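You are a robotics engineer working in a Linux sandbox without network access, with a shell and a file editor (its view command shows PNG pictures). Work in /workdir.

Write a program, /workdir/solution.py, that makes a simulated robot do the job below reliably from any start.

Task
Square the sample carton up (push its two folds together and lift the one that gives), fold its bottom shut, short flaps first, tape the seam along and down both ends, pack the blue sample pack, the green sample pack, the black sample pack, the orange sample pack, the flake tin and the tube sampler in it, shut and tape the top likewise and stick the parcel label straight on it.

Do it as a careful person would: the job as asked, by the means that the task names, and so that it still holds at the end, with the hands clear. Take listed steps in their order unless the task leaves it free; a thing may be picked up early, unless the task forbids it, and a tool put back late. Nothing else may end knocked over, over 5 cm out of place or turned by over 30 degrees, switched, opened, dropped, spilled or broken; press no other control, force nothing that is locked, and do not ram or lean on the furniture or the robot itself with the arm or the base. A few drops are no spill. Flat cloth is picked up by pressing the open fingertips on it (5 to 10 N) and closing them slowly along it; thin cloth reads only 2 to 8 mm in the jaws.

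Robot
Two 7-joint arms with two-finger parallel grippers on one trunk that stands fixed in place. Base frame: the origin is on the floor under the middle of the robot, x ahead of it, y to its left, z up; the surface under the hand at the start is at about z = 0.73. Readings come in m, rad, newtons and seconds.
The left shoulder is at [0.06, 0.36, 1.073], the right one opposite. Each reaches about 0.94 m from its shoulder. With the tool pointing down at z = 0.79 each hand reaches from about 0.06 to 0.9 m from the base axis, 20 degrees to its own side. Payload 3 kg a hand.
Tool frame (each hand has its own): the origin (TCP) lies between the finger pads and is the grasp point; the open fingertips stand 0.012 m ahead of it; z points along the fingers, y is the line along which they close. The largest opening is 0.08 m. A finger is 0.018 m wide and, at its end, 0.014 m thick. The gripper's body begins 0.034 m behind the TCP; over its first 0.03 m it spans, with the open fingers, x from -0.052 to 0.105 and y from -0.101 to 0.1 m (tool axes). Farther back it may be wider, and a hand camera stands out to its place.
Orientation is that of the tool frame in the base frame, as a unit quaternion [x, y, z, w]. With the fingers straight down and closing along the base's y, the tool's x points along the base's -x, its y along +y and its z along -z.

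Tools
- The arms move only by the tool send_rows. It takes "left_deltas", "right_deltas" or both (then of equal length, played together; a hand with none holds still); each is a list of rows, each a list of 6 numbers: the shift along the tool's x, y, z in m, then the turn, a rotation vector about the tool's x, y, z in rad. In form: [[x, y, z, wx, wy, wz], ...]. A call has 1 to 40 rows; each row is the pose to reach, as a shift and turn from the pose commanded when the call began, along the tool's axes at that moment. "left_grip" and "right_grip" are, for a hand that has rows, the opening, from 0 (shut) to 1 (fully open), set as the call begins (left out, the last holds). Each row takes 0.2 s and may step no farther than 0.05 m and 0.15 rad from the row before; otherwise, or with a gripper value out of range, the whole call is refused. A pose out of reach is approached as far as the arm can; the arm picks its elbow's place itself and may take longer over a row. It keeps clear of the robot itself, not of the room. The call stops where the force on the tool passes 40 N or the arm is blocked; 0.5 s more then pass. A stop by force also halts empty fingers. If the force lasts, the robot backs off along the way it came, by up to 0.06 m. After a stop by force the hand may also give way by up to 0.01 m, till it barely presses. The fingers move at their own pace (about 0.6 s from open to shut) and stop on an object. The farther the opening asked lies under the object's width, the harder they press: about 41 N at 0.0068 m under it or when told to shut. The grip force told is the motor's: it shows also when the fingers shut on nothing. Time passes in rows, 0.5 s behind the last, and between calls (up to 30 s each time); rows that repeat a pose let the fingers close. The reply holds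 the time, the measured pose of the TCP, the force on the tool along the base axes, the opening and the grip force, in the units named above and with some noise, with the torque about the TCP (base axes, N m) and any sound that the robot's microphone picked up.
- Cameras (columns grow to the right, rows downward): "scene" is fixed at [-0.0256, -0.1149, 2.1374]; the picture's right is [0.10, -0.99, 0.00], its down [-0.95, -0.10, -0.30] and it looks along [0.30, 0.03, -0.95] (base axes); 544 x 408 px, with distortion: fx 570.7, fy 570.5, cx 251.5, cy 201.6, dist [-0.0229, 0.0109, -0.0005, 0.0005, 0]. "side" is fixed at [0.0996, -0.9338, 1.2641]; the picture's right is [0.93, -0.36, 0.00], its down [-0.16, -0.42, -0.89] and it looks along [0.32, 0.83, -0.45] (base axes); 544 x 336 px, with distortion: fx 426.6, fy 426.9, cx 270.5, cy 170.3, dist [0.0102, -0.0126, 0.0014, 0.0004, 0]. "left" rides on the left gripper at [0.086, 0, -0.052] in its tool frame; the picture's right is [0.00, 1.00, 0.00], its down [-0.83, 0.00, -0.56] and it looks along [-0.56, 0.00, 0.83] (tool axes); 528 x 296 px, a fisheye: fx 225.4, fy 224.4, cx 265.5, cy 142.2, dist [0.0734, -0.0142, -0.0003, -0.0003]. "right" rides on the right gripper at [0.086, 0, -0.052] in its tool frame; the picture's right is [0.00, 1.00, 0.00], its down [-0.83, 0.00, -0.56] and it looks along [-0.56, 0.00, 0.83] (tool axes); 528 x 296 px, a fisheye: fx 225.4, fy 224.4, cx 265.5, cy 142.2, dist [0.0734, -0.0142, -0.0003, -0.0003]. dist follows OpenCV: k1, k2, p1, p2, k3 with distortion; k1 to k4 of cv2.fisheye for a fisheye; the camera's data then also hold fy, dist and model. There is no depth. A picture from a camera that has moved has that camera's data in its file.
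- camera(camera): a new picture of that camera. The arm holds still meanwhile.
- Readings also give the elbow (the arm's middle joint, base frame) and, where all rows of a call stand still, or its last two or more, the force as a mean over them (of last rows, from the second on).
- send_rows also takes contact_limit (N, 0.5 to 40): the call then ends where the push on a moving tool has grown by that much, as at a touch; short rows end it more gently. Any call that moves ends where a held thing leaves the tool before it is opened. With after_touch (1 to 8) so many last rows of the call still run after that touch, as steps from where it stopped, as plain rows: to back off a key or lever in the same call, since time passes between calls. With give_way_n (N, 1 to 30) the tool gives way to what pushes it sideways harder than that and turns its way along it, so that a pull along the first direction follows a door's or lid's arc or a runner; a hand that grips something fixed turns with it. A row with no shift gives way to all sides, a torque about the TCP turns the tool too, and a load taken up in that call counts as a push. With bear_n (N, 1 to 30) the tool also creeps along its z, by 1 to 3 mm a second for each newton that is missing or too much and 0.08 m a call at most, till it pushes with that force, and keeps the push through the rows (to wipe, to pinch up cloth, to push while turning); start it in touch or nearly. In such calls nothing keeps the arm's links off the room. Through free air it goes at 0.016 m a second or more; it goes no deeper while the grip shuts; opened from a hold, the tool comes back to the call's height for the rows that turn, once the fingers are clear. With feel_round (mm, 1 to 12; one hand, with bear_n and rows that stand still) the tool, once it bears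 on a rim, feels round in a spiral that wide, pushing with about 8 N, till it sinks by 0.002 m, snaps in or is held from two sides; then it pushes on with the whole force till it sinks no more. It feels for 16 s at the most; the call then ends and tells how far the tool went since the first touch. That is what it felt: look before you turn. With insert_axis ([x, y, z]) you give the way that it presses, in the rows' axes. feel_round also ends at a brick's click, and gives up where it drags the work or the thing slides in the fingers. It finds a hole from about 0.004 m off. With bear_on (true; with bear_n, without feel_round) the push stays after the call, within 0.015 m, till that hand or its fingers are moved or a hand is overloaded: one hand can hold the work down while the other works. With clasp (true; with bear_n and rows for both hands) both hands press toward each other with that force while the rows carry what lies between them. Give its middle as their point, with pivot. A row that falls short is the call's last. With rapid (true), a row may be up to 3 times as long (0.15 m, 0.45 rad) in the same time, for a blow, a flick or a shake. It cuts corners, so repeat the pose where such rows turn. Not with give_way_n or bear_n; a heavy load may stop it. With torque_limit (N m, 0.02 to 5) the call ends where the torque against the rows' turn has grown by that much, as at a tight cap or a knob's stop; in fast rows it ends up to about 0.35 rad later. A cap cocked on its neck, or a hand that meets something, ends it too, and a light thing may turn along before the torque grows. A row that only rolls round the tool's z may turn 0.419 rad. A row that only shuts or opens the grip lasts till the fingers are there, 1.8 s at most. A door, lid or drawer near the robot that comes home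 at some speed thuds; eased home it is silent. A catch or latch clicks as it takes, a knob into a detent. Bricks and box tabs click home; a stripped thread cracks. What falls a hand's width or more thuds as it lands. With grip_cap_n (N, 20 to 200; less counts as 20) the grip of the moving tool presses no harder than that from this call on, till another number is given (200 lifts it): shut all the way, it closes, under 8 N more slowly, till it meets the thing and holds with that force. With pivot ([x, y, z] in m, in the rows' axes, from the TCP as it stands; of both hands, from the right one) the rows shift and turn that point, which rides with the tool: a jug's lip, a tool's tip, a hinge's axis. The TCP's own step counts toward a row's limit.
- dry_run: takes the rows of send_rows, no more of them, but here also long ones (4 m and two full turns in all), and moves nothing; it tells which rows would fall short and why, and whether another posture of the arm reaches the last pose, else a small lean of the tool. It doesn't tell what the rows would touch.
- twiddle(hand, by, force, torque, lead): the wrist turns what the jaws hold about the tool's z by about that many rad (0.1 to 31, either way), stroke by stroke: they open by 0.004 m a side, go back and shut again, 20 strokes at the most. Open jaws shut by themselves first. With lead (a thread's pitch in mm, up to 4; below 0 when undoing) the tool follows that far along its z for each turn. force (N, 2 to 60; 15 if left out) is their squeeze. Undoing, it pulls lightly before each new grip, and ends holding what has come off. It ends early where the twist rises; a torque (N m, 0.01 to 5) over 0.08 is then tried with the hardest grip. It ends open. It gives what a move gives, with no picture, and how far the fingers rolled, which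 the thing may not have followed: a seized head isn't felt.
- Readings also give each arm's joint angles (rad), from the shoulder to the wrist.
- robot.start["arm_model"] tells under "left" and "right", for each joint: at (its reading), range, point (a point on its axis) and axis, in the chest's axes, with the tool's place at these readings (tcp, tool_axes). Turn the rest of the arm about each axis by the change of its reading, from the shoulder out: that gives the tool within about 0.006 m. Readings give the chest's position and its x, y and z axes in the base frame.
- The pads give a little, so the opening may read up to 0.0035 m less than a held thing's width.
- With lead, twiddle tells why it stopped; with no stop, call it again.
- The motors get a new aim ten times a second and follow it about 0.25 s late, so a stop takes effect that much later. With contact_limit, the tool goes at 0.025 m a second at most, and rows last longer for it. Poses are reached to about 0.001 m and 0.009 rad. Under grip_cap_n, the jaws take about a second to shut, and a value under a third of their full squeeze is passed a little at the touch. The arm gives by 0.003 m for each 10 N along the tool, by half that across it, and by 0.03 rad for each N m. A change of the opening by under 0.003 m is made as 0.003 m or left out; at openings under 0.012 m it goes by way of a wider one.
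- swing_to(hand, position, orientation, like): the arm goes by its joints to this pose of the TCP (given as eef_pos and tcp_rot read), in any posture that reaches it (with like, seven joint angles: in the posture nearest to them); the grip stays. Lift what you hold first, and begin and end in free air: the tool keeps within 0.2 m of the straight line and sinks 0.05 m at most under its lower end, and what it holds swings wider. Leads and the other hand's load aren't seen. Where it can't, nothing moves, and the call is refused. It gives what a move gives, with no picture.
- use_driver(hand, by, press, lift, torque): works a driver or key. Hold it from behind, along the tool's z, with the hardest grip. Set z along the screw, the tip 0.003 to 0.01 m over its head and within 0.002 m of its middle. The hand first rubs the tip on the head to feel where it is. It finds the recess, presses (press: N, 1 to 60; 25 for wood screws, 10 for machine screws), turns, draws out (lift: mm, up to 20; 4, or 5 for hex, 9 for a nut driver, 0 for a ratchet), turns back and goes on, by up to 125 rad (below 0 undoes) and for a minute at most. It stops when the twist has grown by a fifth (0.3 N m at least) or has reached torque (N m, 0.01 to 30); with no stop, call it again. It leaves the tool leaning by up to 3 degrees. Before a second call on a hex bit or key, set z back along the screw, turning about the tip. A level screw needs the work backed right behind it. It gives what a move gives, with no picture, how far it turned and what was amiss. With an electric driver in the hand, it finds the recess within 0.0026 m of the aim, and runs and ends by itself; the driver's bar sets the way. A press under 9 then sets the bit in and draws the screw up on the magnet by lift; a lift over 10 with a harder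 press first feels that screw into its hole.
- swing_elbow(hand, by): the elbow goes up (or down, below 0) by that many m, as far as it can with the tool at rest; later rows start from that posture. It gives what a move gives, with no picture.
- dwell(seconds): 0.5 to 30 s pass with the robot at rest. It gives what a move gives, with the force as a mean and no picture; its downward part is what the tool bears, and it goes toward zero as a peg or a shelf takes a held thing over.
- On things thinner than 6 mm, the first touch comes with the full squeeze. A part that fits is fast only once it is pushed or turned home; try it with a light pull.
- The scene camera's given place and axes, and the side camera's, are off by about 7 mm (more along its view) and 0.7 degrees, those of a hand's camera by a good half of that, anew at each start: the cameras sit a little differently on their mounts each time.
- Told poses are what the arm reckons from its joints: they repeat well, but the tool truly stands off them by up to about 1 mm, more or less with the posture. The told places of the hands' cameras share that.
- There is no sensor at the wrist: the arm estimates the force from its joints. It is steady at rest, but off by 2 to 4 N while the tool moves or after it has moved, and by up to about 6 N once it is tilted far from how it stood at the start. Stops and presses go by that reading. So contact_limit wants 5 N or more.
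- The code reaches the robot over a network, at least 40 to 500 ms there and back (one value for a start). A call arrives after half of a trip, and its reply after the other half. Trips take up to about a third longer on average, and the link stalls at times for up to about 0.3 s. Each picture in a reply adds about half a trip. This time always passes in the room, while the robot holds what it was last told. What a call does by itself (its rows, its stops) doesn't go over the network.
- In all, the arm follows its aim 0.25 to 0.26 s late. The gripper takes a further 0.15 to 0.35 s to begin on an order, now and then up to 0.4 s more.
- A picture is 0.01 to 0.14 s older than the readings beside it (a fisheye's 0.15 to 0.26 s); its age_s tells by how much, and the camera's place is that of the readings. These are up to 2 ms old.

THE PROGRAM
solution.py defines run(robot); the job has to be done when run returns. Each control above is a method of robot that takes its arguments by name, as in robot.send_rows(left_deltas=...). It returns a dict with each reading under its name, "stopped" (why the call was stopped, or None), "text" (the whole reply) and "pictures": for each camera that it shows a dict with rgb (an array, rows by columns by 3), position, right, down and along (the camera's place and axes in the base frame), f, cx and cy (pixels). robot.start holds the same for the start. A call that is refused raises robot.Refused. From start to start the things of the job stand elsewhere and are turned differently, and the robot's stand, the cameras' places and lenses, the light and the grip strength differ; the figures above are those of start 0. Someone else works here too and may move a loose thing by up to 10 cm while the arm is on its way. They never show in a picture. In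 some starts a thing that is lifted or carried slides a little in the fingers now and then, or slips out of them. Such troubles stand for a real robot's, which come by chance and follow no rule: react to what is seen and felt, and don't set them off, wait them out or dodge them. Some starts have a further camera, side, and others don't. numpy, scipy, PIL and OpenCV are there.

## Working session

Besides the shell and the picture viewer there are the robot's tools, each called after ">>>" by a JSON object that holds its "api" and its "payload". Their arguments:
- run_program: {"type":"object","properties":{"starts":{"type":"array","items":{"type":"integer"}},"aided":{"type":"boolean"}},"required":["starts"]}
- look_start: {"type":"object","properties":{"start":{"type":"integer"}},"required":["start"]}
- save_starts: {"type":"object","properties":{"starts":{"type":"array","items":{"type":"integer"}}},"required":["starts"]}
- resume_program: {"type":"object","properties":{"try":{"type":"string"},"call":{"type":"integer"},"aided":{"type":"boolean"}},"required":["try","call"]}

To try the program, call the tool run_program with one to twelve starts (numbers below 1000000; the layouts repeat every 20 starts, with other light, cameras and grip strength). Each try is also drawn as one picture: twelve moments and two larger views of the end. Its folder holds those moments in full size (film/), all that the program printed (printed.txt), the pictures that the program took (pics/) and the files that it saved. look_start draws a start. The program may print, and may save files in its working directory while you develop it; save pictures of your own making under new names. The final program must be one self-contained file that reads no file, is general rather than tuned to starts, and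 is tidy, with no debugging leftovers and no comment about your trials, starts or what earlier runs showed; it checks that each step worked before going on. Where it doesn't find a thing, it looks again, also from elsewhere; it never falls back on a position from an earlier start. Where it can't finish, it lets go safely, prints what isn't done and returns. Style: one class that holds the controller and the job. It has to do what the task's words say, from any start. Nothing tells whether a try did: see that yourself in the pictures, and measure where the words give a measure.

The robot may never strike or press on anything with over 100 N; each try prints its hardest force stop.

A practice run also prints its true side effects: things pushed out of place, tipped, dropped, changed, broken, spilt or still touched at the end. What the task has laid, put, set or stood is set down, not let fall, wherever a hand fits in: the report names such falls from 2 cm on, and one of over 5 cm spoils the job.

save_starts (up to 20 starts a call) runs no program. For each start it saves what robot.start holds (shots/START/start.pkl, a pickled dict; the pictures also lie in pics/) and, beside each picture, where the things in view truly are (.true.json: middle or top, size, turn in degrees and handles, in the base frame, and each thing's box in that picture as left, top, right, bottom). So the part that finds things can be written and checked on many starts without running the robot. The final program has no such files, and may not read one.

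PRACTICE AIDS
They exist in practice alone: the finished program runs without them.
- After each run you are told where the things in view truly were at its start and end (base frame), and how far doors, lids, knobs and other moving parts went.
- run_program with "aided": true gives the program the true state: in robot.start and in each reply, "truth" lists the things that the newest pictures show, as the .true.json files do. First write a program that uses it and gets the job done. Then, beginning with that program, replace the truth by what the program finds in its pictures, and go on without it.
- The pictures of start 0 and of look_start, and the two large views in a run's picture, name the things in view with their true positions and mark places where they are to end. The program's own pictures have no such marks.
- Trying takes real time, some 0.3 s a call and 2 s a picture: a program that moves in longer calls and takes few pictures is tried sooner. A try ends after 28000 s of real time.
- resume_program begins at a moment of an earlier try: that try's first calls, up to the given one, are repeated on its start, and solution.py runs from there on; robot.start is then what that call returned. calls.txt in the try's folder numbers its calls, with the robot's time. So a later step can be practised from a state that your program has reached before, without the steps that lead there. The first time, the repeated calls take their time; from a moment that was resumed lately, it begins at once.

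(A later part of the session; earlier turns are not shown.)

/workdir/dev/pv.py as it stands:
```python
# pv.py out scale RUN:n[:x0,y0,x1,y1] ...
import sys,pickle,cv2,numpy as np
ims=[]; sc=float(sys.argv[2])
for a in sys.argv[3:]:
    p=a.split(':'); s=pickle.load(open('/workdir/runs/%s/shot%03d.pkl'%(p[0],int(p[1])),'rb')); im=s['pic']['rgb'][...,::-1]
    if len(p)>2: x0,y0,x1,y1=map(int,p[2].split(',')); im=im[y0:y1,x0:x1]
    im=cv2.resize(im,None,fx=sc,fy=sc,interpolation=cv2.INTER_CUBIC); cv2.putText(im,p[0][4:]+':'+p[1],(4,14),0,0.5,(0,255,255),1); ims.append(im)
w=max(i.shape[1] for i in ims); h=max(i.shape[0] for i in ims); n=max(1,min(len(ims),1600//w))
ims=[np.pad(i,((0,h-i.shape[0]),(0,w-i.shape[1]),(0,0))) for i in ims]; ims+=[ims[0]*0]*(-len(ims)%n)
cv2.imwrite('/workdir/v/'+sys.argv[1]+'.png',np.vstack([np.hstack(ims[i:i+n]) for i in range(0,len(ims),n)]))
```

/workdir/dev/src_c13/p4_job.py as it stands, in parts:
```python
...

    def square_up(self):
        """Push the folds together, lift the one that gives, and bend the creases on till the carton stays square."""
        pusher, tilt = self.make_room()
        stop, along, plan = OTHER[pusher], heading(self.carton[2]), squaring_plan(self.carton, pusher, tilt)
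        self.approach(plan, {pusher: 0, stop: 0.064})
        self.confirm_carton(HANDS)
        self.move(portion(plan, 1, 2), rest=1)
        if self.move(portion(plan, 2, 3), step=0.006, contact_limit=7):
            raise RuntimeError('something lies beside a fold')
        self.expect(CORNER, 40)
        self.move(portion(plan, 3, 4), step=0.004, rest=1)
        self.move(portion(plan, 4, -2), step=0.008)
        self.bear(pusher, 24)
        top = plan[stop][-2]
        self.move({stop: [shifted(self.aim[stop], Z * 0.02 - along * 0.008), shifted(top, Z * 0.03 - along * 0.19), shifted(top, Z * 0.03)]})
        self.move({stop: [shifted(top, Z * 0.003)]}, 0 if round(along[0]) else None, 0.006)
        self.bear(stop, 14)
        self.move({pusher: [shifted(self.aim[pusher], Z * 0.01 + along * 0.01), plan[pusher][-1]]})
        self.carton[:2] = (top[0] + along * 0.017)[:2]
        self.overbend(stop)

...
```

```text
    pickle.dump(state, open('state%03d.pkl' % job.count, 'wb'))
    ~~~~~~~~~~~^^^^^^^^^^^^^^^^^^^^^^^^^^^^^^^^^^^^^^^^^^^^^^^^
_pickle.PicklingError: Can't pickle <function <lambda> at 0x7fbaf8403c40>: import of module '<run_path>' failed

start 20: the program crashed; ended at 27 s after 16 calls; force stops 1, the hardest at 40 N; side effects: wj gun is still touched; picture: runs/079_start20/film.png
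truly, at the start (base frame, m): sample carton middle [0.381, 0.001, 0.732], turned -91.0 degrees; sample pack middle [0.251, 0.193, 0.752], turned -1.0 degrees; sample carton inside top [0.336, 0.002, 0.813], turned -91.0 degrees; sample pack middle [0.339, 0.192, 0.752], turned -1.0 degrees; sample pack middle [0.427, 0.191, 0.752], turned -1.0 degrees; sample pack middle [0.515, 0.19, 0.752], turned -1.0 degrees; flake tin middle [0.304, 0.314, 0.753], turned -91.0 degrees; tube sampler middle [0.454, 0.313, 0.757], turned -91.0 degrees; parcel label middle [0.423, -0.515, 0.805], turned -90.0 degrees; carton leaflet middle [0.714, -0.033, 0.863], turned -82.0 degrees; sample board middle [0.384, 0.244, 0.735], turned -91.0 degrees; sample carton back top flap middle [0.47, -0.16, 0.741], turned to 0.0 degrees (shut 90.0, open 0.0); muslin middle [0.563, 0.49, 0.752], its own corners [[0.57, 0.526, 0.731], [0.663, 0.522, 0.75], [0.499, 0.49, 0.772], [0.429, 0.506, 0.735]], 20% lying open; sample carton front top flap middle [0.472, 0.0, 0.732], turned to 0.0 degrees (shut 90.0, open 0.0); sample carton back wall middle [0.378, -0.159, 0.741], turned to 178.0 degrees (shut 90.0, open 0.0); filter flannel middle [0.675, -0.453, 0.75], its own corners [[0.663, -0.458, 0.731], [0.598, -0.54, 0.74], [0.628, -0.541, 0.771], [0.797, -0.391, 0.731]], 26% lying open
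truly, at the end (base frame, m): sample pack middle [0.251, 0.193, 0.752], turned -1.0 degrees; sample carton inside top [0.336, 0.002, 0.813], turned -91.0 degrees; sample pack middle [0.339, 0.192, 0.752], turned -1.0 degrees; sample pack middle [0.427, 0.191, 0.752], turned -1.0 degrees; sample pack middle [0.515, 0.19, 0.752], turned -1.0 degrees; flake tin middle [0.304, 0.314, 0.753], turned -91.0 degrees; tube sampler middle [0.454, 0.313, 0.757], turned -91.0 degrees; parcel label middle [0.423, -0.515, 0.805], turned -90.0 degrees; red tape gun middle [0.361, -0.362, 0.759], turned 4.0 degrees; label feeder middle [0.449, -0.515, 0.767], turned -90.0 degrees; sample carton right wall middle [0.378, -0.194, 0.735], turned to 2.0 degrees (shut 90.0, open 0.0); sample carton right bottom flap middle [0.29, -0.192, 0.735], turned to -0.0 degrees (shut 90.0, open 0.0); sample carton back wall middle [0.378, -0.159, 0.741], turned to 178.0 degrees (shut 90.0, open 0.0); sample carton back bottom flap middle [0.287, -0.157, 0.741], turned to 0.0 degrees (shut 90.0, open 0.0); sample carton back top flap middle [0.47, -0.16, 0.741], turned to 0.0 degrees (shut 90.0, open 0.0); filter flannel middle [0.675, -0.453, 0.75], its own corners [[0.663, -0.458, 0.731], [0.598, -0.54, 0.74], [0.628, -0.541, 0.771], [0.797, -0.391, 0.731]], 26% lying open
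truly, parts that move: sample carton back top flap turns from 90 (shut) to 0 (open) degrees: 0 at the start, 0 to 0 on the way, 0 at the end; sample carton front top flap turns from 90 (shut) to 0 (open) degrees: 0 at the start, 0 to 0 on the way, 0 at the end; sample carton back wall turns from 90 (shut) to 0 (open) degrees: 178 at the start, 178 to 178 on the way, 178 at the end; sample carton left wall turns from 90 (shut) to 0 (open) degrees: 2 at the start, 2 to 2 on the way, 2 at the end; sample carton left bottom flap turns from 90 (shut) to 0 (open) degrees: 0 at the start, 0 to 0 on the way, 0 at the end; sample carton right wall turns from 90 (shut) to 0 (open) degrees: 2 at the start, 2 to 2 on the way, 2 at the end; sample carton left top flap turns from 90 (shut) to 0 (open) degrees: 0 at the start, 0 to 0 on the way, 0 at the end; sample carton right bottom flap turns from 90 (shut) to 0 (open) degrees: -0 at the start, -0 to -0 on the way, -0 at the end
CRASH RuntimeError('stopped in row 9 (right hand): the force on the tool passed its limit at 40 N (the readings are from after the stop); the commanded pose is now the measured one') [('<module>', 3), ('take_gun', 1451), ('close_on_gun', 1427), ('move', 1816), ('move', 729)]
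Traceback (most recent call last):
  File "solution.py", line 1897, in run
    save()
    ~~~~^^
  File "solution.py", line 1881, in save
    pickle.dump(state, open('state%03d.pkl' % job.count, 'wb'))
    ~~~~~~~~~~~^^^^^^^^^^^^^^^^^^^^^^^^^^^^^^^^^^^^^^^^^^^^^^^^
_pickle.PicklingError: Can't pickle <function <lambda> at 0x7f1f64c03c40>: import of module '<run_path>' failed

start 33: the program ran to its end; ended at 156 s after 100 calls; force stops 2, the hardest at 42 N; side effects: wj carton left is still touched; wj carton back bottom is still touched; picture: runs/079_start33/film.png
truly, at the start (base frame, m): sample carton middle [0.479, 0.118, 0.732], turned -85.0 degrees; sample pack middle [0.366, 0.325, 0.752], turned -2.0 degrees; sample carton inside top [0.435, 0.114, 0.813], turned -85.0 degrees; sample pack middle [0.454, 0.322, 0.752], turned -2.0 degrees; sample pack middle [0.542, 0.318, 0.752], turned -2.0 degrees; sample pack middle [0.63, 0.315, 0.752], turned -2.0 degrees; flake tin middle [0.423, 0.445, 0.753], turned -92.0 degrees; tube sampler middle [0.573, 0.439, 0.757], turned -92.0 degrees; parcel label middle [0.5, -0.42, 0.805], turned -90.0 degrees; sample board middle [0.5, 0.372, 0.735], turned -92.0 degrees; sample carton back top flap middle [0.585, -0.033, 0.741], turned to 0.0 degrees (shut 90.0, open 0.0); carton leaflet middle [0.803, 0.048, 0.863], turned -92.0 degrees; sample carton right top flap middle [0.584, -0.068, 0.735], turned to -0.0 degrees (shut 90.0, open 0.0); sample carton back wall middle [0.494, -0.041, 0.741], turned to 178.0 degrees (shut 90.0, open 0.0); sample carton front top flap middle [0.57, 0.126, 0.732], turned to 0.0 degrees (shut 90.0, open 0.0); sample carton right wall middle [0.497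, -0.076, 0.735], turned to 2.0 degrees (shut 90.0, open 0.0)
truly, at the end (base frame, m): sample pack middle [0.367, 0.327, 0.753], turned -2.0 degrees; sample carton inside top [0.384, 0.18, 0.837], turned -125.0 degrees; sample pack middle [0.457, 0.324, 0.752], turned -2.0 degrees; sample pack middle [0.542, 0.318, 0.752], turned -2.0 degrees; sample pack middle [0.63, 0.315, 0.752], turned -2.0 degrees; flake tin middle [0.423, 0.445, 0.753], turned -92.0 degrees; tube sampler middle [0.573, 0.439, 0.757], turned -92.0 degrees; parcel label middle [0.5, -0.42, 0.805], turned -90.0 degrees; sample carton left wall middle [0.443, 0.191, 0.764], turned to 2.0 degrees (shut 90.0, open 0.0); sample carton back wall middle [0.332, 0.031, 0.748], turned to 178.0 degrees (shut 90.0, open 0.0); sample carton right wall middle [0.312, 0.003, 0.738], turned to 2.0 degrees (shut 90.0, open 0.0); sample carton left bottom flap middle [0.371, 0.24, 0.768], turned to -1.5 degrees (shut 90.0, open 0.0); sample carton right bottom flap middle [0.24, 0.053, 0.741], turned to 0.0 degrees (shut 90.0, open 0.0); sample carton back bottom flap middle [0.257, 0.083, 0.751], turned to 0.3 degrees (shut 90.0, open 0.0); sample carton left top flap middle [0.515, 0.141, 0.761], turned to -0.2 degrees (shut 90.0, open 0.0); sample carton front bottom flap middle [0.348, 0.215, 0.759], turned to 1.9 degrees (shut 90.0, open 0.0)
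truly, parts that move: sample carton back top flap turns from 90 (shut) to 0 (open) degrees: 0 at the start, 0 to 0 on the way, 0 at the end; sample carton right top flap turns from 90 (shut) to 0 (open) degrees: -0 at the start, -0 to 0.1 on the way, 0.1 at the end; sample carton back wall turns from 90 (shut) to 0 (open) degrees: 178 at the start, 84.3 to 178 on the way, 178 at the end; sample carton front top flap turns from 90 (shut) to 0 (open) degrees: 0 at the start, 0 to 0 on the way, 0 at the end; sample carton right wall turns from 90 (shut) to 0 (open) degrees: 2 at the start, 2 to 95.7 on the way, 2 at the end; sample carton right bottom flap turns from 90 (shut) to 0 (open) degrees: -0 at the start, -0 to -0 on the way, 0 at the end; sample carton left wall turns from 90 (shut) to 0 (open) degrees: 2 at the start, 2 to 95.7 on the way, 2 at the end; sample carton left bottom flap turns from 90 (shut) to 0 (open) degrees: 0 at the start, -1.5 to 0 on the way, -1.5 at the end
Trouble in squaring the carton up: stopped in row 7 (right hand): the force on the tool passed its limit at 40 N (the readings are from after the stop); the commanded pose is now the measured one
Trouble in squaring the carton up: stopped in row 10 (left hand): the force on the tool passed its limit at 42 N (the readings are from after the stop); the commanded pose is now the measured one
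CRASH SystemExit('too many troubles') [('attempt', 1805), ('attempt', 1773), ('back_off', 1809)]
FAILED 1 squaring the carton up call 100

start 35: the program ran to its end; ended at 171 s after 103 calls; force stops 0; side effects: none; picture: runs/079_start35/film.png
truly, at the start (base frame, m): sample carton middle [0.494, 0.11, 0.732], turned -89.0 degrees; sample pack middle [0.361, 0.308, 0.752], turned -2.0 degrees; sample carton inside top [0.449, 0.109, 0.813], turned -89.0 degrees; sample pack middle [0.449, 0.305, 0.752], turned -2.0 degrees; sample pack middle [0.537, 0.302, 0.752], turned -2.0 degrees; sample pack middle [0.625, 0.3, 0.752], turned -2.0 degrees; flake tin middle [0.417, 0.428, 0.753], turned -92.0 degrees; tube sampler middle [0.567, 0.424, 0.757], turned -92.0 degrees; parcel label middle [0.498, -0.411, 0.805], turned -91.0 degrees; sample board middle [0.495, 0.356, 0.735], turned -92.0 degrees; sample carton back wall middle [0.495, -0.05, 0.741], turned to 178.0 degrees (shut 90.0, open 0.0); sample carton right wall middle [0.496, -0.085, 0.735], turned to 2.0 degrees (shut 90.0, open 0.0); sample carton back bottom flap middle [0.404, -0.051, 0.741], turned to 0.0 degrees (shut 90.0, open 0.0); sample carton right bottom flap middle [0.408, -0.086, 0.735], turned to -0.0 degrees (shut 90.0, open 0.0); sample carton back top flap middle [0.587, -0.049, 0.741], turned to 0.0 degrees (shut 90.0, open 0.0); sample carton left bottom flap middle [0.406, 0.144, 0.738], turned to 0.0 degrees (shut 90.0, open 0.0)
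truly, at the end (base frame, m): sample pack middle [0.361, 0.308, 0.752], turned -2.0 degrees; sample carton inside top [0.43, 0.058, 0.813], turned -110.0 degrees; sample pack middle [0.449, 0.305, 0.752], turned -2.0 degrees; sample pack middle [0.537, 0.302, 0.752], turned -2.0 degrees; sample pack middle [0.625, 0.3, 0.752], turned -2.0 degrees; flake tin middle [0.417, 0.428, 0.753], turned -92.0 degrees; tube sampler middle [0.567, 0.424, 0.757], turned -92.0 degrees; parcel label middle [0.498, -0.411, 0.805], turned -91.0 degrees; sample carton back bottom flap middle [0.39, 0.083, 0.895], turned to 0.1 degrees (shut 90.0, open 0.0); sample carton back wall middle [0.475, 0.052, 0.895], turned to 86.5 degrees (shut 90.0, open 0.0); sample carton back top flap middle [0.561, 0.02, 0.895], turned to 0.0 degrees (shut 90.0, open 0.0); sample carton right wall middle [0.433, -0.062, 0.814], turned to 93.5 degrees (shut 90.0, open 0.0); sample carton right bottom flap middle [0.351, -0.032, 0.813], turned to 0.3 degrees (shut 90.0, open 0.0); sample carton left bottom flap middle [0.432, 0.187, 0.813], turned to 0.0 degrees (shut 90.0, open 0.0); sample carton right top flap middle [0.515, -0.093, 0.813], turned to 0.0 degrees (shut 90.0, open 0.0); sample carton left wall middle [0.514, 0.157, 0.813], turned to 93.5 degrees (shut 90.0, open 0.0)
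truly, parts that move: sample carton back wall turns from 90 (shut) to 0 (open) degrees: 178 at the start, 45 to 178 on the way, 86.5 at the end; sample carton right wall turns from 90 (shut) to 0 (open) degrees: 2 at the start, 2 to 135 on the way, 93.5 at the end; sample carton back bottom flap turns from 90 (shut) to 0 (open) degrees: 0 at the start, 0 to 0.1 on the way, 0.1 at the end; sample carton right bottom flap turns from 90 (shut) to 0 (open) degrees: -0 at the start, -0 to 0.3 on the way, 0.3 at the end; sample carton back top flap turns from 90 (shut) to 0 (open) degrees: 0 at the start, 0 to 0 on the way, 0 at the end; sample carton left bottom flap turns from 90 (shut) to 0 (open) degrees: 0 at the start, 0 to 0 on the way, 0 at the end; sample carton left wall turns from 90 (shut) to 0 (open) degrees: 2 at the start, 2 to 135 on the way, 93.5 at the end; sample carton left top flap turns from 90 (shut) to 0 (open) degrees: 0 at the start, 0 to 0 on the way, 0 at the end
done: call 103 t=170

start 37: the program crashed; ended at 49 s after 31 calls; force stops 0; side effects: wj gun is still touched; picture: runs/079_start37/film.png
truly, at the start (base frame, m): sample carton middle [0.611, 0.047, 0.732], turned -71.0 degrees; sample pack middle [0.509, 0.255, 0.752], turned 2.0 degrees; sample carton inside top [0.569, 0.032, 0.813], turned -71.0 degrees; sample pack middle [0.597, 0.258, 0.752], turned 2.0 degrees; sample pack middle [0.685, 0.262, 0.752], turned 2.0 degrees; sample pack middle [0.772, 0.265, 0.752], turned 2.0 degrees; flake tin middle [0.556, 0.379, 0.753], turned -88.0 degrees; tube sampler middle [0.705, 0.385, 0.757], turned -88.0 degrees; parcel label middle [0.68, -0.464, 0.805], turned -91.0 degrees; sample carton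 back bottom flap middle [0.577, -0.134, 0.741], turned to 0.0 degrees (shut 90.0, open 0.0); sample board middle [0.638, 0.312, 0.735], turned -88.0 degrees; sample carton right bottom flap middle [0.592, -0.166, 0.735], turned to -0.0 degrees (shut 90.0, open 0.0); sample carton back wall middle [0.663, -0.105, 0.741], turned to 178.0 degrees (shut 90.0, open 0.0); sample carton right wall middle [0.674, -0.138, 0.735], turned to 2.0 degrees (shut 90.0, open 0.0); sample carton front bottom flap middle [0.525, 0.017, 0.732], turned to 0.0 degrees (shut 90.0, open 0.0); sample carton left bottom flap middle [0.517, 0.051, 0.738], turned to 0.0 degrees (shut 90.0, open 0.0)
truly, at the end (base frame, m): sample pack middle [0.509, 0.255, 0.752], turned 2.0 degrees; sample carton inside top [0.569, 0.032, 0.813], turned -71.0 degrees; sample pack middle [0.597, 0.258, 0.752], turned 2.0 degrees; sample pack middle [0.685, 0.262, 0.752], turned 2.0 degrees; sample pack middle [0.772, 0.265, 0.752], turned 2.0 degrees; flake tin middle [0.556, 0.379, 0.753], turned -88.0 degrees; tube sampler middle [0.705, 0.385, 0.757], turned -88.0 degrees; parcel label middle [0.68, -0.464, 0.805], turned -91.0 degrees; red tape gun middle [0.779, 0.048, 1.152], turned 23.0 degrees; carton leaflet middle [0.951, 0.154, 0.863], turned -94.0 degrees
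truly, parts that move: sample carton back bottom flap turns from 90 (shut) to 0 (open) degrees: 0 at the start, 0 to 0 on the way, 0 at the end; sample carton right bottom flap turns from 90 (shut) to 0 (open) degrees: -0 at the start, -0 to -0 on the way, -0 at the end; sample carton back wall turns from 90 (shut) to 0 (open) degrees: 178 at the start, 178 to 178 on the way, 178 at the end; sample carton right wall turns from 90 (shut) to 0 (open) degrees: 2 at the start, 2 to 2 on the way, 2 at the end; sample carton front bottom flap turns from 90 (shut) to 0 (open) degrees: 0 at the start, 0 to 0 on the way, 0 at the end; sample carton left bottom flap turns from 90 (shut) to 0 (open) degrees: 0 at the start, 0 to 0 on the way, 0 at the end; sample carton left wall turns from 90 (shut) to 0 (open) degrees: 2 at the start, 2 to 2 on the way, 2 at the end; sample carton left top flap turns from 90 (shut) to 0 (open) degrees: 0 at the start, 0 to 0 on the way, 0 at the end
CRASH RuntimeError('a pose was out of reach') [('<module>', 10), ('approach', 829), ('swing', 777), ('move', 1816), ('move', 729)]
Traceback (most recent call last):
  File "solution.py", line 1897, in run
    save()
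    ~~~~^^
  File "solution.py", line 1881, in save
    pickle.dump(state, open('state%03d.pkl' % job.count, 'wb'))
    ~~~~~~~~~~~^^^^^^^^^^^^^^^^^^^^^^^^^^^^^^^^^^^^^^^^^^^^^^^^
_pickle.PicklingError: Can't pickle <function <lambda> at 0x7f6df49f7c40>: import of module '<run_path>' failed

start 48: the program crashed; ended at 24 s after 16 calls; force stops 1, the hardest at 40 N; side effects: wj gun is still touched; picture: runs/079_start48/film.png
truly, at the start (base frame, m): sample carton middle [0.394, -0.003, 0.732], turned -78.0 degrees; sample pack middle [0.248, 0.223, 0.752], turned -1.0 degrees; sample carton inside top [0.351, -0.013, 0.813], turned -78.0 degrees; sample pack middle [0.336, 0.221, 0.752], turned -1.0 degrees; sample pack middle [0.424, 0.219, 0.752], turned -1.0 degrees; sample pack middle [0.512, 0.217, 0.752], turned -1.0 degrees; flake tin middle [0.303, 0.344, 0.753], turned -91.0 degrees; tube sampler middle [0.453, 0.34, 0.757], turned -91.0 degrees; parcel label middle [0.431, -0.507, 0.805], turned -92.0 degrees; sample board middle [0.381, 0.272, 0.735], turned -91.0 degrees; sample carton left wall middle [0.387, 0.031, 0.738], turned to 2.0 degrees (shut 90.0, open 0.0); sample carton back wall middle [0.427, -0.16, 0.741], turned to 178.0 degrees (shut 90.0, open 0.0); sample carton left top flap middle [0.473, 0.049, 0.738], turned to 0.0 degrees (shut 90.0, open 0.0); sample carton front top flap middle [0.484, 0.015, 0.732], turned to 0.0 degrees (shut 90.0, open 0.0); sample carton left bottom flap middle [0.302, 0.013, 0.738], turned to 0.0 degrees (shut 90.0, open 0.0); sample carton front bottom flap middle [0.305, -0.022, 0.732], turned to 0.0 degrees (shut 90.0, open 0.0)
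truly, at the end (base frame, m): sample carton middle [0.394, -0.003, 0.732], turned -78.0 degrees; sample pack middle [0.248, 0.223, 0.752], turned -1.0 degrees; sample carton inside top [0.351, -0.013, 0.813], turned -78.0 degrees; sample pack middle [0.336, 0.221, 0.752], turned -1.0 degrees; sample pack middle [0.424, 0.219, 0.752], turned -1.0 degrees; sample pack middle [0.512, 0.217, 0.752], turned -1.0 degrees; flake tin middle [0.303, 0.344, 0.753], turned -91.0 degrees; tube sampler middle [0.453, 0.34, 0.757], turned -91.0 degrees; parcel label middle [0.431, -0.507, 0.805], turned -92.0 degrees; red tape gun middle [0.362, -0.339, 0.759], turned -10.0 degrees; sample carton right bottom flap middle [0.349, -0.212, 0.735], turned to -0.0 degrees (shut 90.0, open 0.0); sample carton back bottom flap middle [0.338, -0.179, 0.741], turned to 0.0 degrees (shut 90.0, open 0.0); label feeder middle [0.457, -0.507, 0.767], turned -92.0 degrees; sample carton back wall middle [0.427, -0.16, 0.741], turned to 178.0 degrees (shut 90.0, open 0.0); sample carton right top flap middle [0.52, -0.176, 0.735], turned to -0.0 degrees (shut 90.0, open 0.0); sample carton back top flap middle [0.517, -0.141, 0.741], turned to 0.0 degrees (shut 90.0, open 0.0)
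truly, parts that move: sample carton left wall turns from 90 (shut) to 0 (open) degrees: 2 at the start, 2 to 2 on the way, 2 at the end; sample carton back wall turns from 90 (shut) to 0 (open) degrees: 178 at the start, 178 to 178 on the way, 178 at the end; sample carton left top flap turns from 90 (shut) to 0 (open) degrees: 0 at the start, 0 to 0 on the way, 0 at the end; sample carton front top flap turns from 90 (shut) to 0 (open) degrees: 0 at the start, 0 to 0 on the way, 0 at the end; sample carton left bottom flap turns from 90 (shut) to 0 (open) degrees: 0 at the start, 0 to 0 on the way, 0 at the end; sample carton front bottom flap turns from 90 (shut) to 0 (open) degrees: 0 at the start, 0 to 0 on the way, 0 at the end; sample carton right bottom flap turns from 90 (shut) to 0 (open) degrees: -0 at the start, -0 to -0 on the way, -0 at the end; sample carton back bottom flap turns from 90 (shut) to 0 (open) degrees: 0 at the start, 0 to 0 on the way, 0 at the end
CRASH RuntimeError('stopped in row 9 (right hand): the force on the tool passed its limit at 40 N (the readings are from after the stop); the commanded pose is now the measured one') [('<module>', 3), ('take_gun', 1451), ('close_on_gun', 1427), ('move', 1816), ('move', 729)]
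Traceback (most recent call last):
  File "solution.py", line 1897, in run
    save()
    ~~~~^^
  File "solution.py", line 1881, in save
    pickle.dump(state, open('state%03d.pkl' % job.count, 'wb'))
    ~~~~~~~~~~~^^^^^^^^^^^^^^^^^^^^^^^^^^^^^^^^^^^^^^^^^^^^^^^^
_pickle.PicklingError: Can't pickle <function <lambda> at 0x7ffbb8bebc40>: import of module '<run_path>' failed

start 62: the program ran to its end; ended at 373 s after 199 calls; force stops 1, the hardest at 52 N; side effects: none; picture: runs/079_start62/film.png
truly, at the start (base frame, m): sample carton middle [0.38, 0.0, 0.732], turned -90.0 degrees; sample pack middle [0.266, 0.194, 0.752], turned 2.0 degrees; sample carton inside top [0.335, 0.0, 0.813], turned -90.0 degrees; sample pack middle [0.354, 0.197, 0.752], turned 2.0 degrees; sample pack middle [0.442, 0.201, 0.752], turned 2.0 degrees; sample pack middle [0.53, 0.204, 0.752], turned 2.0 degrees; flake tin middle [0.313, 0.318, 0.753], turned -88.0 degrees; tube sampler middle [0.463, 0.324, 0.757], turned -88.0 degrees; parcel label middle [0.447, -0.512, 0.805], turned -93.0 degrees; sample carton back top flap middle [0.471, -0.16, 0.741], turned to 0.0 degrees (shut 90.0, open 0.0); sample board middle [0.396, 0.251, 0.735], turned -88.0 degrees; sample carton front top flap middle [0.471, 0.0, 0.732], turned to 0.0 degrees (shut 90.0, open 0.0); sample carton left top flap middle [0.467, 0.035, 0.738], turned to 0.0 degrees (shut 90.0, open 0.0); sample carton back wall middle [0.38, -0.16, 0.741], turned to 178.0 degrees (shut 90.0, open 0.0); muslin middle [0.563, 0.49, 0.752], its own corners [[0.57, 0.526, 0.731], [0.663, 0.522, 0.75], [0.499, 0.49, 0.772], [0.429, 0.506, 0.735]], 20% lying open; carton leaflet middle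 [0.716, 0.093, 0.863], turned -99.0 degrees
truly, at the end (base frame, m): sample carton middle [0.354, -0.052, 0.732], turned -86.0 degrees; sample pack middle [0.266, 0.194, 0.752], turned 2.0 degrees; sample carton inside top [0.309, -0.055, 0.813], turned -86.0 degrees; sample pack middle [0.354, 0.197, 0.752], turned 2.0 degrees; sample pack middle [0.442, 0.201, 0.752], turned 2.0 degrees; sample pack middle [0.53, 0.204, 0.752], turned 2.0 degrees; flake tin middle [0.313, 0.318, 0.753], turned -88.0 degrees; tube sampler middle [0.463, 0.324, 0.757], turned -88.0 degrees; parcel label middle [0.447, -0.512, 0.805], turned -93.0 degrees; sample carton back bottom flap middle [0.262, -0.048, 0.895], turned to 0.4 degrees (shut 90.0, open 0.0); sample carton back wall middle [0.353, -0.042, 0.895], turned to 86.5 degrees (shut 90.0, open 0.0); sample carton right bottom flap middle [0.274, -0.17, 0.813], turned to 0.0 degrees (shut 90.0, open 0.0); sample carton back top flap middle [0.444, -0.036, 0.895], turned to 0.4 degrees (shut 90.0, open 0.0); sample carton right wall middle [0.361, -0.164, 0.814], turned to 93.5 degrees (shut 90.0, open 0.0); sample carton left bottom flap middle [0.258, 0.063, 0.813], turned to 0.3 degrees (shut 90.0, open 0.0); sample carton left wall middle [0.346, 0.069, 0.813], turned to 93.5 degrees (shut 90.0, open 0.0)
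truly, parts that move: sample carton back top flap turns from 90 (shut) to 0 (open) degrees: 0 at the start, 0 to 0.5 on the way, 0.4 at the end; sample carton front top flap turns from 90 (shut) to 0 (open) degrees: 0 at the start, -0.1 to 0.3 on the way, 0.3 at the end; sample carton left top flap turns from 90 (shut) to 0 (open) degrees: 0 at the start, 0 to 0.4 on the way, 0.1 at the end; sample carton back wall turns from 90 (shut) to 0 (open) degrees: 178 at the start, 45 to 178 on the way, 86.5 at the end; sample carton left wall turns from 90 (shut) to 0 (open) degrees: 2 at the start, 2 to 135 on the way, 93.5 at the end; sample carton left bottom flap turns from 90 (shut) to 0 (open) degrees: 0 at the start, 0 to 0.4 on the way, 0.3 at the end; sample carton right wall turns from 90 (shut) to 0 (open) degrees: 2 at the start, 2 to 135 on the way, 93.5 at the end; sample carton right bottom flap turns from 90 (shut) to 0 (open) degrees: -0 at the start, -0.1 to -0 on the way, 0 at the end
Trouble in squaring the carton up: stopped in row 2 (right hand): the force on the tool passed its limit at 52 N (the readings are from after the stop); the commanded pose is now the measured one
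done: call 199 t=372
```

```bash
cd /workdir; for s in 1 11 13 15 17 33 35 37 62; do echo "== $s: $(grep -h 'take_gun.* g[0-9]' runs/079_start$s/log.txt | tail -1 | grep -o 'g[0-9]* M.*\]') | $(grep -o 'gun=[^ ]*' runs/079_start$s/log.txt | tr '\n' ' ')"; done; for s in 0 20 48; do echo "== $s"; awk '/==== job/,0' runs/079_start$s/log.txt | cut -c1-200 | tail -9; done
```

```text
== 1: g31 M[0.34 0.13 0.14] | gun=[0.458,-0.324,1.109],4.0,0,inhand[0.05790.0002-0.0017] gun=[0.458,-0.324,1.11],4.0,0,inhand[0.05810.0002-0.0023] gun=[0.612,0.003,1.154],27.0,91,inhand[0.0583-0.0004-0.0018] 
== 11: g21 M[0.09 0.59 0.06] | gun=[0.486,-0.216,1.098],9.0,18,inhand[0.05620.001-0.0183] gun=[0.486,-0.216,1.098],9.0,18,inhand[0.0557-0.-0.0189] gun=[0.601,0.124,1.154],95.0,107,inhand[0.0556-0.0001-0.0182] 
== 13: g22 M[0.03 0.23 0.14] | gun=[0.481,-0.232,1.108],1.0,1,inhand[0.0592-0.0001-0.0016] gun=[0.481,-0.232,1.109],1.0,1,inhand[0.0593-0.0001-0.0022] gun=[0.676,0.092,1.155],31.0,91,inhand[0.05880.0007-0.0032] 
== 15: g21 M[ 0.2   0.05 -0.13] | gun=[0.504,-0.228,1.108],-4.0,1,inhand[0.05980.0003-0.0034] gun=[0.504,-0.228,1.109],-4.0,1,inhand[0.05980.0001-0.0031] gun=[0.668,0.093,1.155],31.0,91,inhand[0.0596-0.0002-0.0034] 
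== 17: g30 M[-0.26  0.29 -0.12] | gun=[0.698,-0.276,1.108],1.0,0,inhand[0.0587-0.0004-0.0016] gun=[0.697,-0.276,1.11],1.0,0,inhand[0.0583-0.0001-0.0014] 
== 33: g40 M[-0.04  0.3   0.04] | gun=[0.48,-0.222,1.109],2.0,0,inhand[0.0572-0.0003-0.0018] gun=[0.48,-0.222,1.11],2.0,0,inhand[0.0573-0.0002-0.0025] gun=[0.675,0.101,1.153],19.0,90,inhand[0.0561-0.0001-0.002] 
== 35: g25 M[0.25 0.22 0.31] | gun=[0.504,-0.227,1.109],-3.0,0,inhand[0.06240.0009-0.0015] gun=[0.504,-0.227,1.109],-3.0,0,inhand[0.06240.0006-0.0011] gun=[0.669,0.093,1.158],22.0,90,inhand[0.06150.0012-0.0006] 
== 37: g37 M[-0.07  0.18 -0.06] | gun=[0.696,-0.274,1.108],0.0,0,inhand[0.0561-0.0003-0.0014] gun=[0.696,-0.274,1.11],0.0,0,inhand[0.0560.0006-0.0015] 
== 62: g27 M[-0.13  0.32  0.12] | gun=[0.409,-0.336,1.109],4.0,1,inhand[0.05520.0002-0.0019] gun=[0.409,-0.336,1.11],4.0,1,inhand[0.05510.0003-0.0024] gun=[0.575,-0.01,1.151],26.0,91,inhand[0.05540.0007-0.0016] 
== 0
      T rT=0
gun [ 0.3969 -0.3503  3.6882] 0.846 0.906
rank ((np.float64(0.0), np.float64(0.0), 0),) [0.1397 0.1674 0.1447 0.1725]
#15 26s glide<approach<see_gun  r p[ 0.3843 -0.3844  0.8877] F[-1.2 -0.8 -0.1] o0.0480 
#16 26s picture<see_gun<free_gun right 
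gun [ 0.3965 -0.3504  3.5817] 0.845 0.906
#17 31s close_on_gun<take_gun<<module>  r p[ 0.3707 -0.3614  0.7923] F[0.7 0.6 1.6] o0.0482 stopped in row 9 (right hand): the force on the tool passed its limit at 119 N (the readings are from after 
      T in=[0.333,0.009,0.813]
FAILED RuntimeError('stopped in row 9 (right hand): the force on the tool passed its limit at 119 N (the readings are from after the stop); the commanded pose is now the measured one')
== 20
#13 20s picture<see_gun<take_gun right 
      T rT=0
gun [ 0.3942 -0.3483  3.6645] 0.847 0.943
rank ((np.float64(0.0), np.float64(0.0), 0),) [0.1531 0.1602 0.145  0.1657]
#14 22s glide<approach<see_gun  r p[ 0.3836 -0.3827  0.8869] F[0.3 1.7 1.4] o0.0481 
#15 22s picture<see_gun<free_gun right 
gun [ 0.3937 -0.3477  3.6968] 0.843 0.923
#16 27s close_on_gun<take_gun<<module>  r p[ 0.3434 -0.3797  0.796 ] F[-0.7  0.   1.6] o0.0481 stopped in row 9 (right hand): the force on the tool passed its limit at 40 N (the readings are from afte
FAILED RuntimeError('stopped in row 9 (right hand): the force on the tool passed its limit at 40 N (the readings are from after the stop); the commanded pose is now the measured one')
== 48
#12 18s glide<approach<see_gun  r p[ 0.3847 -0.3483  0.8867] F[-0.1 -1.8 -0.3] o0.0480 
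#13 18s picture<see_gun<take_gun right 
gun [ 0.397  -0.3377 -9.5601] 0.842 0.961
rank ((np.float64(0.0), np.float64(0.0), 0),) [0.2151 0.2165 0.2093 0.2125]
#14 19s glide<approach<see_gun  r p[ 0.3847 -0.3492  0.8871] F[ 0.9 -1.8 -0.1] o0.0480 
#15 19s picture<see_gun<free_gun right 
gun [ 0.3971 -0.3373 -9.432 ] 0.843 0.961
#16 24s close_on_gun<take_gun<<module>  r p[ 0.3423 -0.3513  0.7964] F[-0.3 -0.7 -0.2] o0.0480 stopped in row 9 (right hand): the force on the tool passed its limit at 40 N (the readings are from afte
FAILED RuntimeError('stopped in row 9 (right hand): the force on the tool passed its limit at 40 N (the readings are from after the stop); the commanded pose is now the measured one')
```

```bash
cd /workdir; ls runs/079_start11/shot* runs/079_start15/shot* | tr '\n' ' '; grep -n "picture<<module>" runs/079_start11/log.txt runs/079_start15/log.txt | cut -c1-90
```

```text
runs/079_start11/shot002.pkl runs/079_start11/shot003.pkl runs/079_start11/shot005.pkl runs/079_start11/shot006.pkl runs/079_start11/shot008.pkl runs/079_start11/shot009.pkl runs/079_start11/shot013.pkl runs/079_start11/shot021.pkl runs/079_start11/shot026.pkl runs/079_start11/shot029.pkl runs/079_start11/shot031.pkl runs/079_start11/shot037.pkl runs/079_start11/shot039.pkl runs/079_start11/shot040.pkl runs/079_start11/shot056.pkl runs/079_start11/shot057.pkl runs/079_start11/shot067.pkl runs/079_start11/shot068.pkl runs/079_start11/shot082.pkl runs/079_start11/shot083.pkl runs/079_start11/shot085.pkl runs/079_start11/shot086.pkl runs/079_start11/shot129.pkl runs/079_start11/shot130.pkl runs/079_start15/shot002.pkl runs/079_start15/shot003.pkl runs/079_start15/shot005.pkl runs/079_start15/shot006.pkl runs/079_start15/shot008.pkl runs/079_start15/shot009.pkl runs/079_start15/shot013.pkl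 runs/079_start15/shot021.pkl runs/079_start15/shot026.pkl runs/079_start15/shot029.pkl runs/079_start15/shot031.pkl runs/079_start15/shot037.pkl runs/079_start15/shot039.pkl runs/079_start15/shot040.pkl runs/079_start15/shot056.pkl runs/079_start15/shot057.pkl runs/079_start15/shot059.pkl runs/079_start15/shot060.pkl runs/079_start15/shot102.pkl runs/079_start15/shot103.pkl runs/079_start11/log.txt:47:#26 47s picture<<module> right 
runs/079_start11/log.txt:51:#29 53s picture<<module> right 
runs/079_start11/log.txt:54:#31 57s picture<<module> right 
runs/079_start11/log.txt:61:#37 75s picture<<module> right 
runs/079_start15/log.txt:45:#26 43s picture<<module> right 
runs/079_start15/log.txt:49:#29 48s picture<<module> right 
runs/079_start15/log.txt:52:#31 53s picture<<module> right 
runs/079_start15/log.txt:59:#37 71s picture<<module> right 
```

```bash
cd /workdir; python3 dev/pv.py a 1.4 079_start15:shot026 079_start11:shot026 079_start15:shot031 079_start11:shot031 079_start15:shot021 079_start15:shot037
```

```text
Traceback (most recent call last):
  File "/workdir/dev/pv.py", line 5, in <module>
    p=a.split(':'); s=pickle.load(open('/workdir/runs/%s/shot%03d.pkl'%(p[0],int(p[1])),'rb')); im=s['pic']['rgb'][...,::-1]
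                                                                             ~~~^^^^^^
ValueError: invalid literal for int() with base 10: 'shot026'
```

View /workdir/v/a.png

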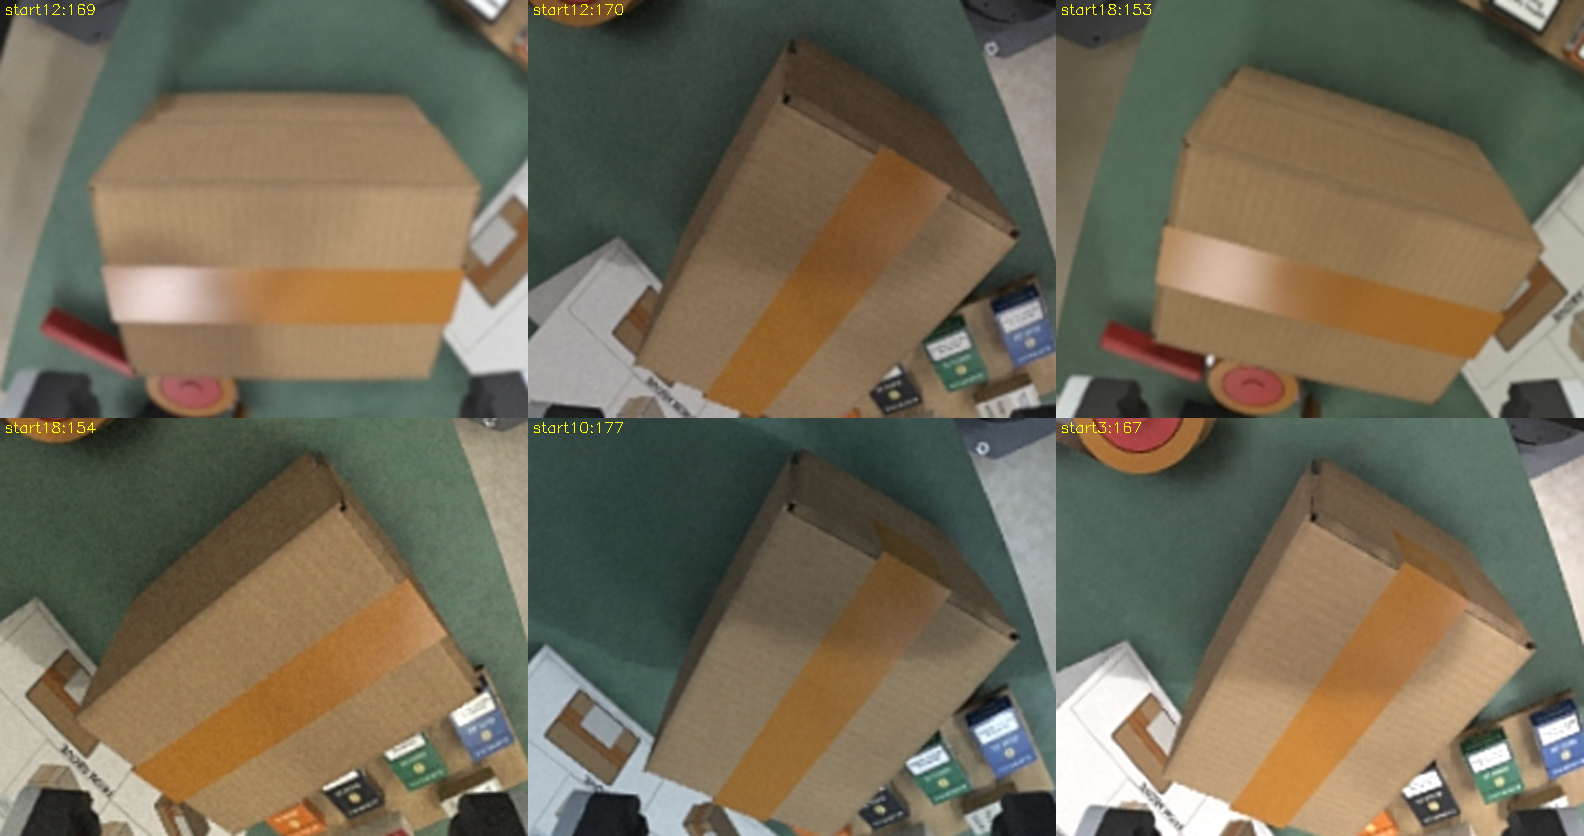

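```bash
cd /workdir; python3 dev/pv.py b 0.9 079_start15:26 079_start11:26 079_start15:31 079_start11:31 079_start15:21 079_start15:37
```

```text
(no output)
```

View /workdir/v/b.png

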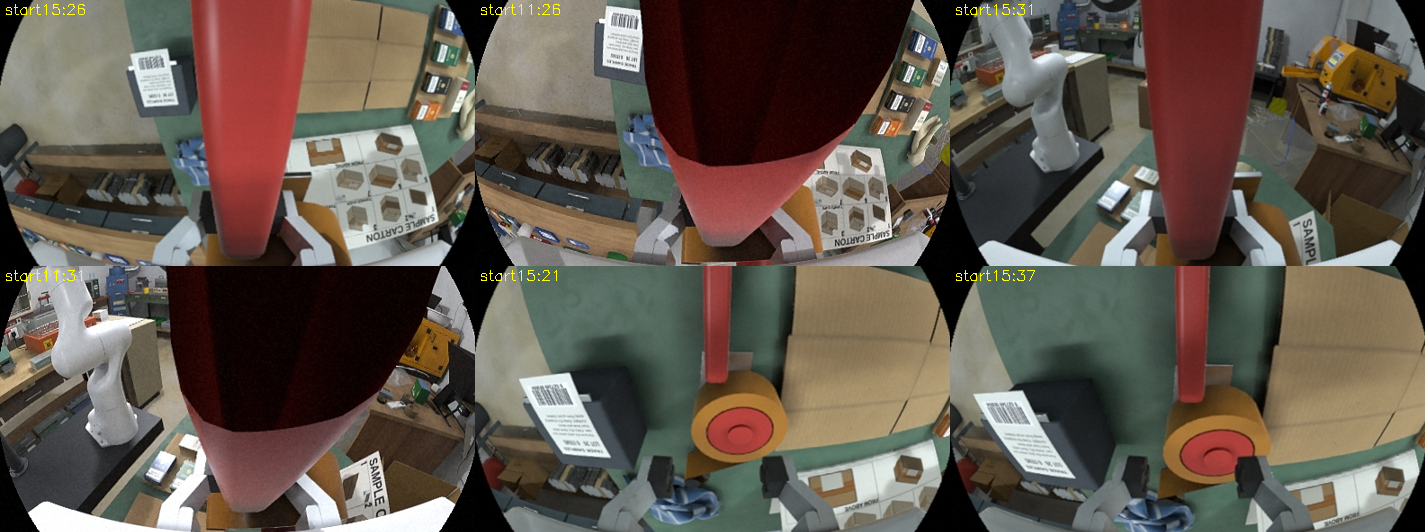

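```bash
cd /workdir; f(){ awk '/==== 1 /,0' runs/079_start$1/log.txt | grep -v "picture<\|elbow" | sed -e "s/ o0\.0[0-9]*//g" -e 's/  */ /g' -e 's/\[ /[/g' -e 's/ \]/]/g' -e 's/ in=.*//' -e 's/square_up/sq/' | grep -B$2 -A$3 -m1 "$4" | cut -c1-170; }; echo 33; f 33 14 4 TROUBLE;  echo 62; f 62 9 3 TROUBLE; echo 1; f 1 3 1 TROUBLE; f 1 8 3 "TROUBLE.*stopped"
```

```text
33
#81 121s sq l p[0.4947 0.2179 0.7535] F[2.7 9.2 9.8] r p[0.3697 -0.0852 0.8882] F[-2.5 -7.8 1.2] 
 T lw=69 rw=69 c=[0.442,0.085,0.732],-112.0,0
#82 122s sq l p[0.4945 0.2179 0.7563] F[0.6 7.8 8.9] r p[0.374 -0.0747 0.8959] F[-2.5 -5.1 -0.4] 
 T lw=77 rw=77 c=[0.438,0.075,0.732],-112.0,0
#83 123s sq l p[0.4934 0.2169 0.7571] F[0.6 3.9 6.4] r p[0.3789 -0.0638 0.9011] F[-2.2 -3.4 -0.8] 
 T lw=86 rw=86 c=[0.433,0.063,0.732],-112.0,0
#84 124s sq l p[0.493 0.2173 0.7561] F[-0.3 3.2 2.9] r p[0.3815 -0.0578 0.8966] F[-1.2 -4.1 0.4] 
 T lw=90 rw=90 c=[0.43,0.058,0.732],-112.0,0
#85 125s sq l p[0.4933 0.2185 0.7563] F[0.9 6.4 3.] r p[0.3825 -0.0548 0.8823] F[-2.9 -7. 0.9] 
 T lw=88 rw=88 c=[0.429,0.056,0.742],-112.0,5
#86 126s sq l p[0.4937 0.22 0.7561] F[3.6 11.4 0.5] r p[0.3829 -0.0524 0.8692] F[-3. -11.5 0.3] 
 T lw=92 rw=92 c=[0.43,0.058,0.735],-112.0,2
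#87 128s bear<sq r p[0.3839 -0.0519 0.8591] F[-0.5 -4.5 1.4] stopped in row 7 (right hand): the force on the tool passed its limit at 40 N (the readings are from after th
 T lw=95 rw=95 c=[0.43,0.059,0.733],-112.0,0
TROUBLE squaring the carton up stopped in row 7 (right hand): the force on the tool passed its limit at 40 N (the readings are from after the stop); the commanded pose is
#88 130s back_off<back_off l p[0.4949 0.2215 0.8365] F[1.6 2.5 -0.5] r p[0.3845 -0.0512 0.9386] F[-0.4 -3.4 -0.4] 
 T lw=96 rw=96 c=[0.43,0.057,0.812],-112.0,0
#89 132s glide<rise<park l p[0.4939 0.2174 1.0797] F[-0.7 0.7 0.] heard: thud
 T rw=37 c=[0.42,0.161,0.754],-125.0,11
62
 T lw=64 rw=64 c=[0.35,-0.009,0.732],-89.0,0
#99 191s sq l p[0.3437 0.1257 0.7577] F[-1.7 16.6 5.4] r p[0.3549 -0.1931 0.8967] F[0.5 -13.4 5.4] 
 T lw=71 rw=71 c=[0.351,-0.017,0.732],-89.0,0
#100 192s sq l p[0.3436 0.1247 0.7603] F[-1.4 14.4 7.8] r p[0.3547 -0.1805 0.9031] F[2. -10.9 6.3] 
 T lw=80 rw=80 c=[0.351,-0.03,0.732],-89.0,0
#101 194s sq l p[0.3436 0.1262 0.7607] F[-0.4 17. 6.4] r p[0.3551 -0.1741 0.9041] F[-1.9 -13.7 24.] 
 T lw=84 rw=84 c=[0.351,-0.032,0.732],-89.0,0
#102 195s sq l p[0.3444 0.1266 0.762] F[-1. 3.3 3.7] r p[0.3566 -0.1734 0.9049] F[2.5 -5.2 3.3] stopped in row 2 (right hand): the force on the tool passed its limit at 5
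 T lw=85 rw=85 c=[0.352,-0.035,0.732],-88.0,0
TROUBLE squaring the carton up stopped in row 2 (right hand): the force on the tool passed its limit at 52 N (the readings are from after the stop); the commanded pose is
#103 197s back_off<back_off l p[0.3442 0.1256 0.8406] F[-0.5 0.5 0.4] r p[0.3557 -0.1727 0.9842] F[1.7 -0.9 -0.6] 
 T lw=27 c=[0.351,0.006,0.732],-88.0,0
#104 199s glide<rise<park l p[0.3441 0.1241 1.0784] F[-0.8 -0.1 1.9] 
1
#45 83s approach<begin<drag l p[0.3463 -0.0692 0.8593] F[-0.2 -1.1 -0.9] r p[0.548 -0.0795 0.8606] F[0.1 1.7 0.] 
carton [0.4511 0.0054 -92.926 2.0005] 0.097
carton [0.4399 0.0295 -90.1168 2.0001] 0.626
TROUBLE squaring the carton up the carton has been moved
#48 85s back_off<back_off l p[0.3442 -0.069 0.9393] F[-0.7 -1. -0.4] r p[0.5501 -0.0798 0.9408] F[-0.6 1.2 -2.3] 
#93 161s glide<approach<begin l p[0.4068 0.0538 0.9949] F[0.6 -1.1 -0.4] r p[0.4045 -0.202 0.9981] F[-1.7 2.2 -0.9] 
carton [0.4013 0.0062 -88.4508 2.] 0.879
carton [0.4013 0.0062 -88.4468 2.] 0.879
rank (array([0.4013, 0.0062, -88.4508, 2.]), 'right', -12) [0.2251 -0.4497 -3.6637 -3.813]
#96 165s glide<approach<sq l p[0.398 0.1346 0.8625] F[0.7 -1. -0.6] r p[0.4077 -0.2809 0.8666] F[0.7 1.9 2.] 
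carton [0.4012 0.0059 -88.4842 1.9994] 0.531
carton [0.4001 0.0051 -88.3532 2.0001] 0.514 [0.4001 0.0051 -88.3532 2.0001] 0.514
#99 167s sq l p[0.3987 0.1357 0.7895] F[1.2 -0.5 -0.7] r p[0.4079 -0.2816 0.7943] F[0.7 0.9 0.9] stopped in row 4 (right hand): the force on the tool passed its limit at 
TROUBLE squaring the carton up stopped in row 4 (right hand): the force on the tool passed its limit at 40 N (the readings are from after the stop); the commanded pose is
FAILED SystemExit('too many troubles')
==== end 1 squaring the carton up False call 99 cpu 11.572
```

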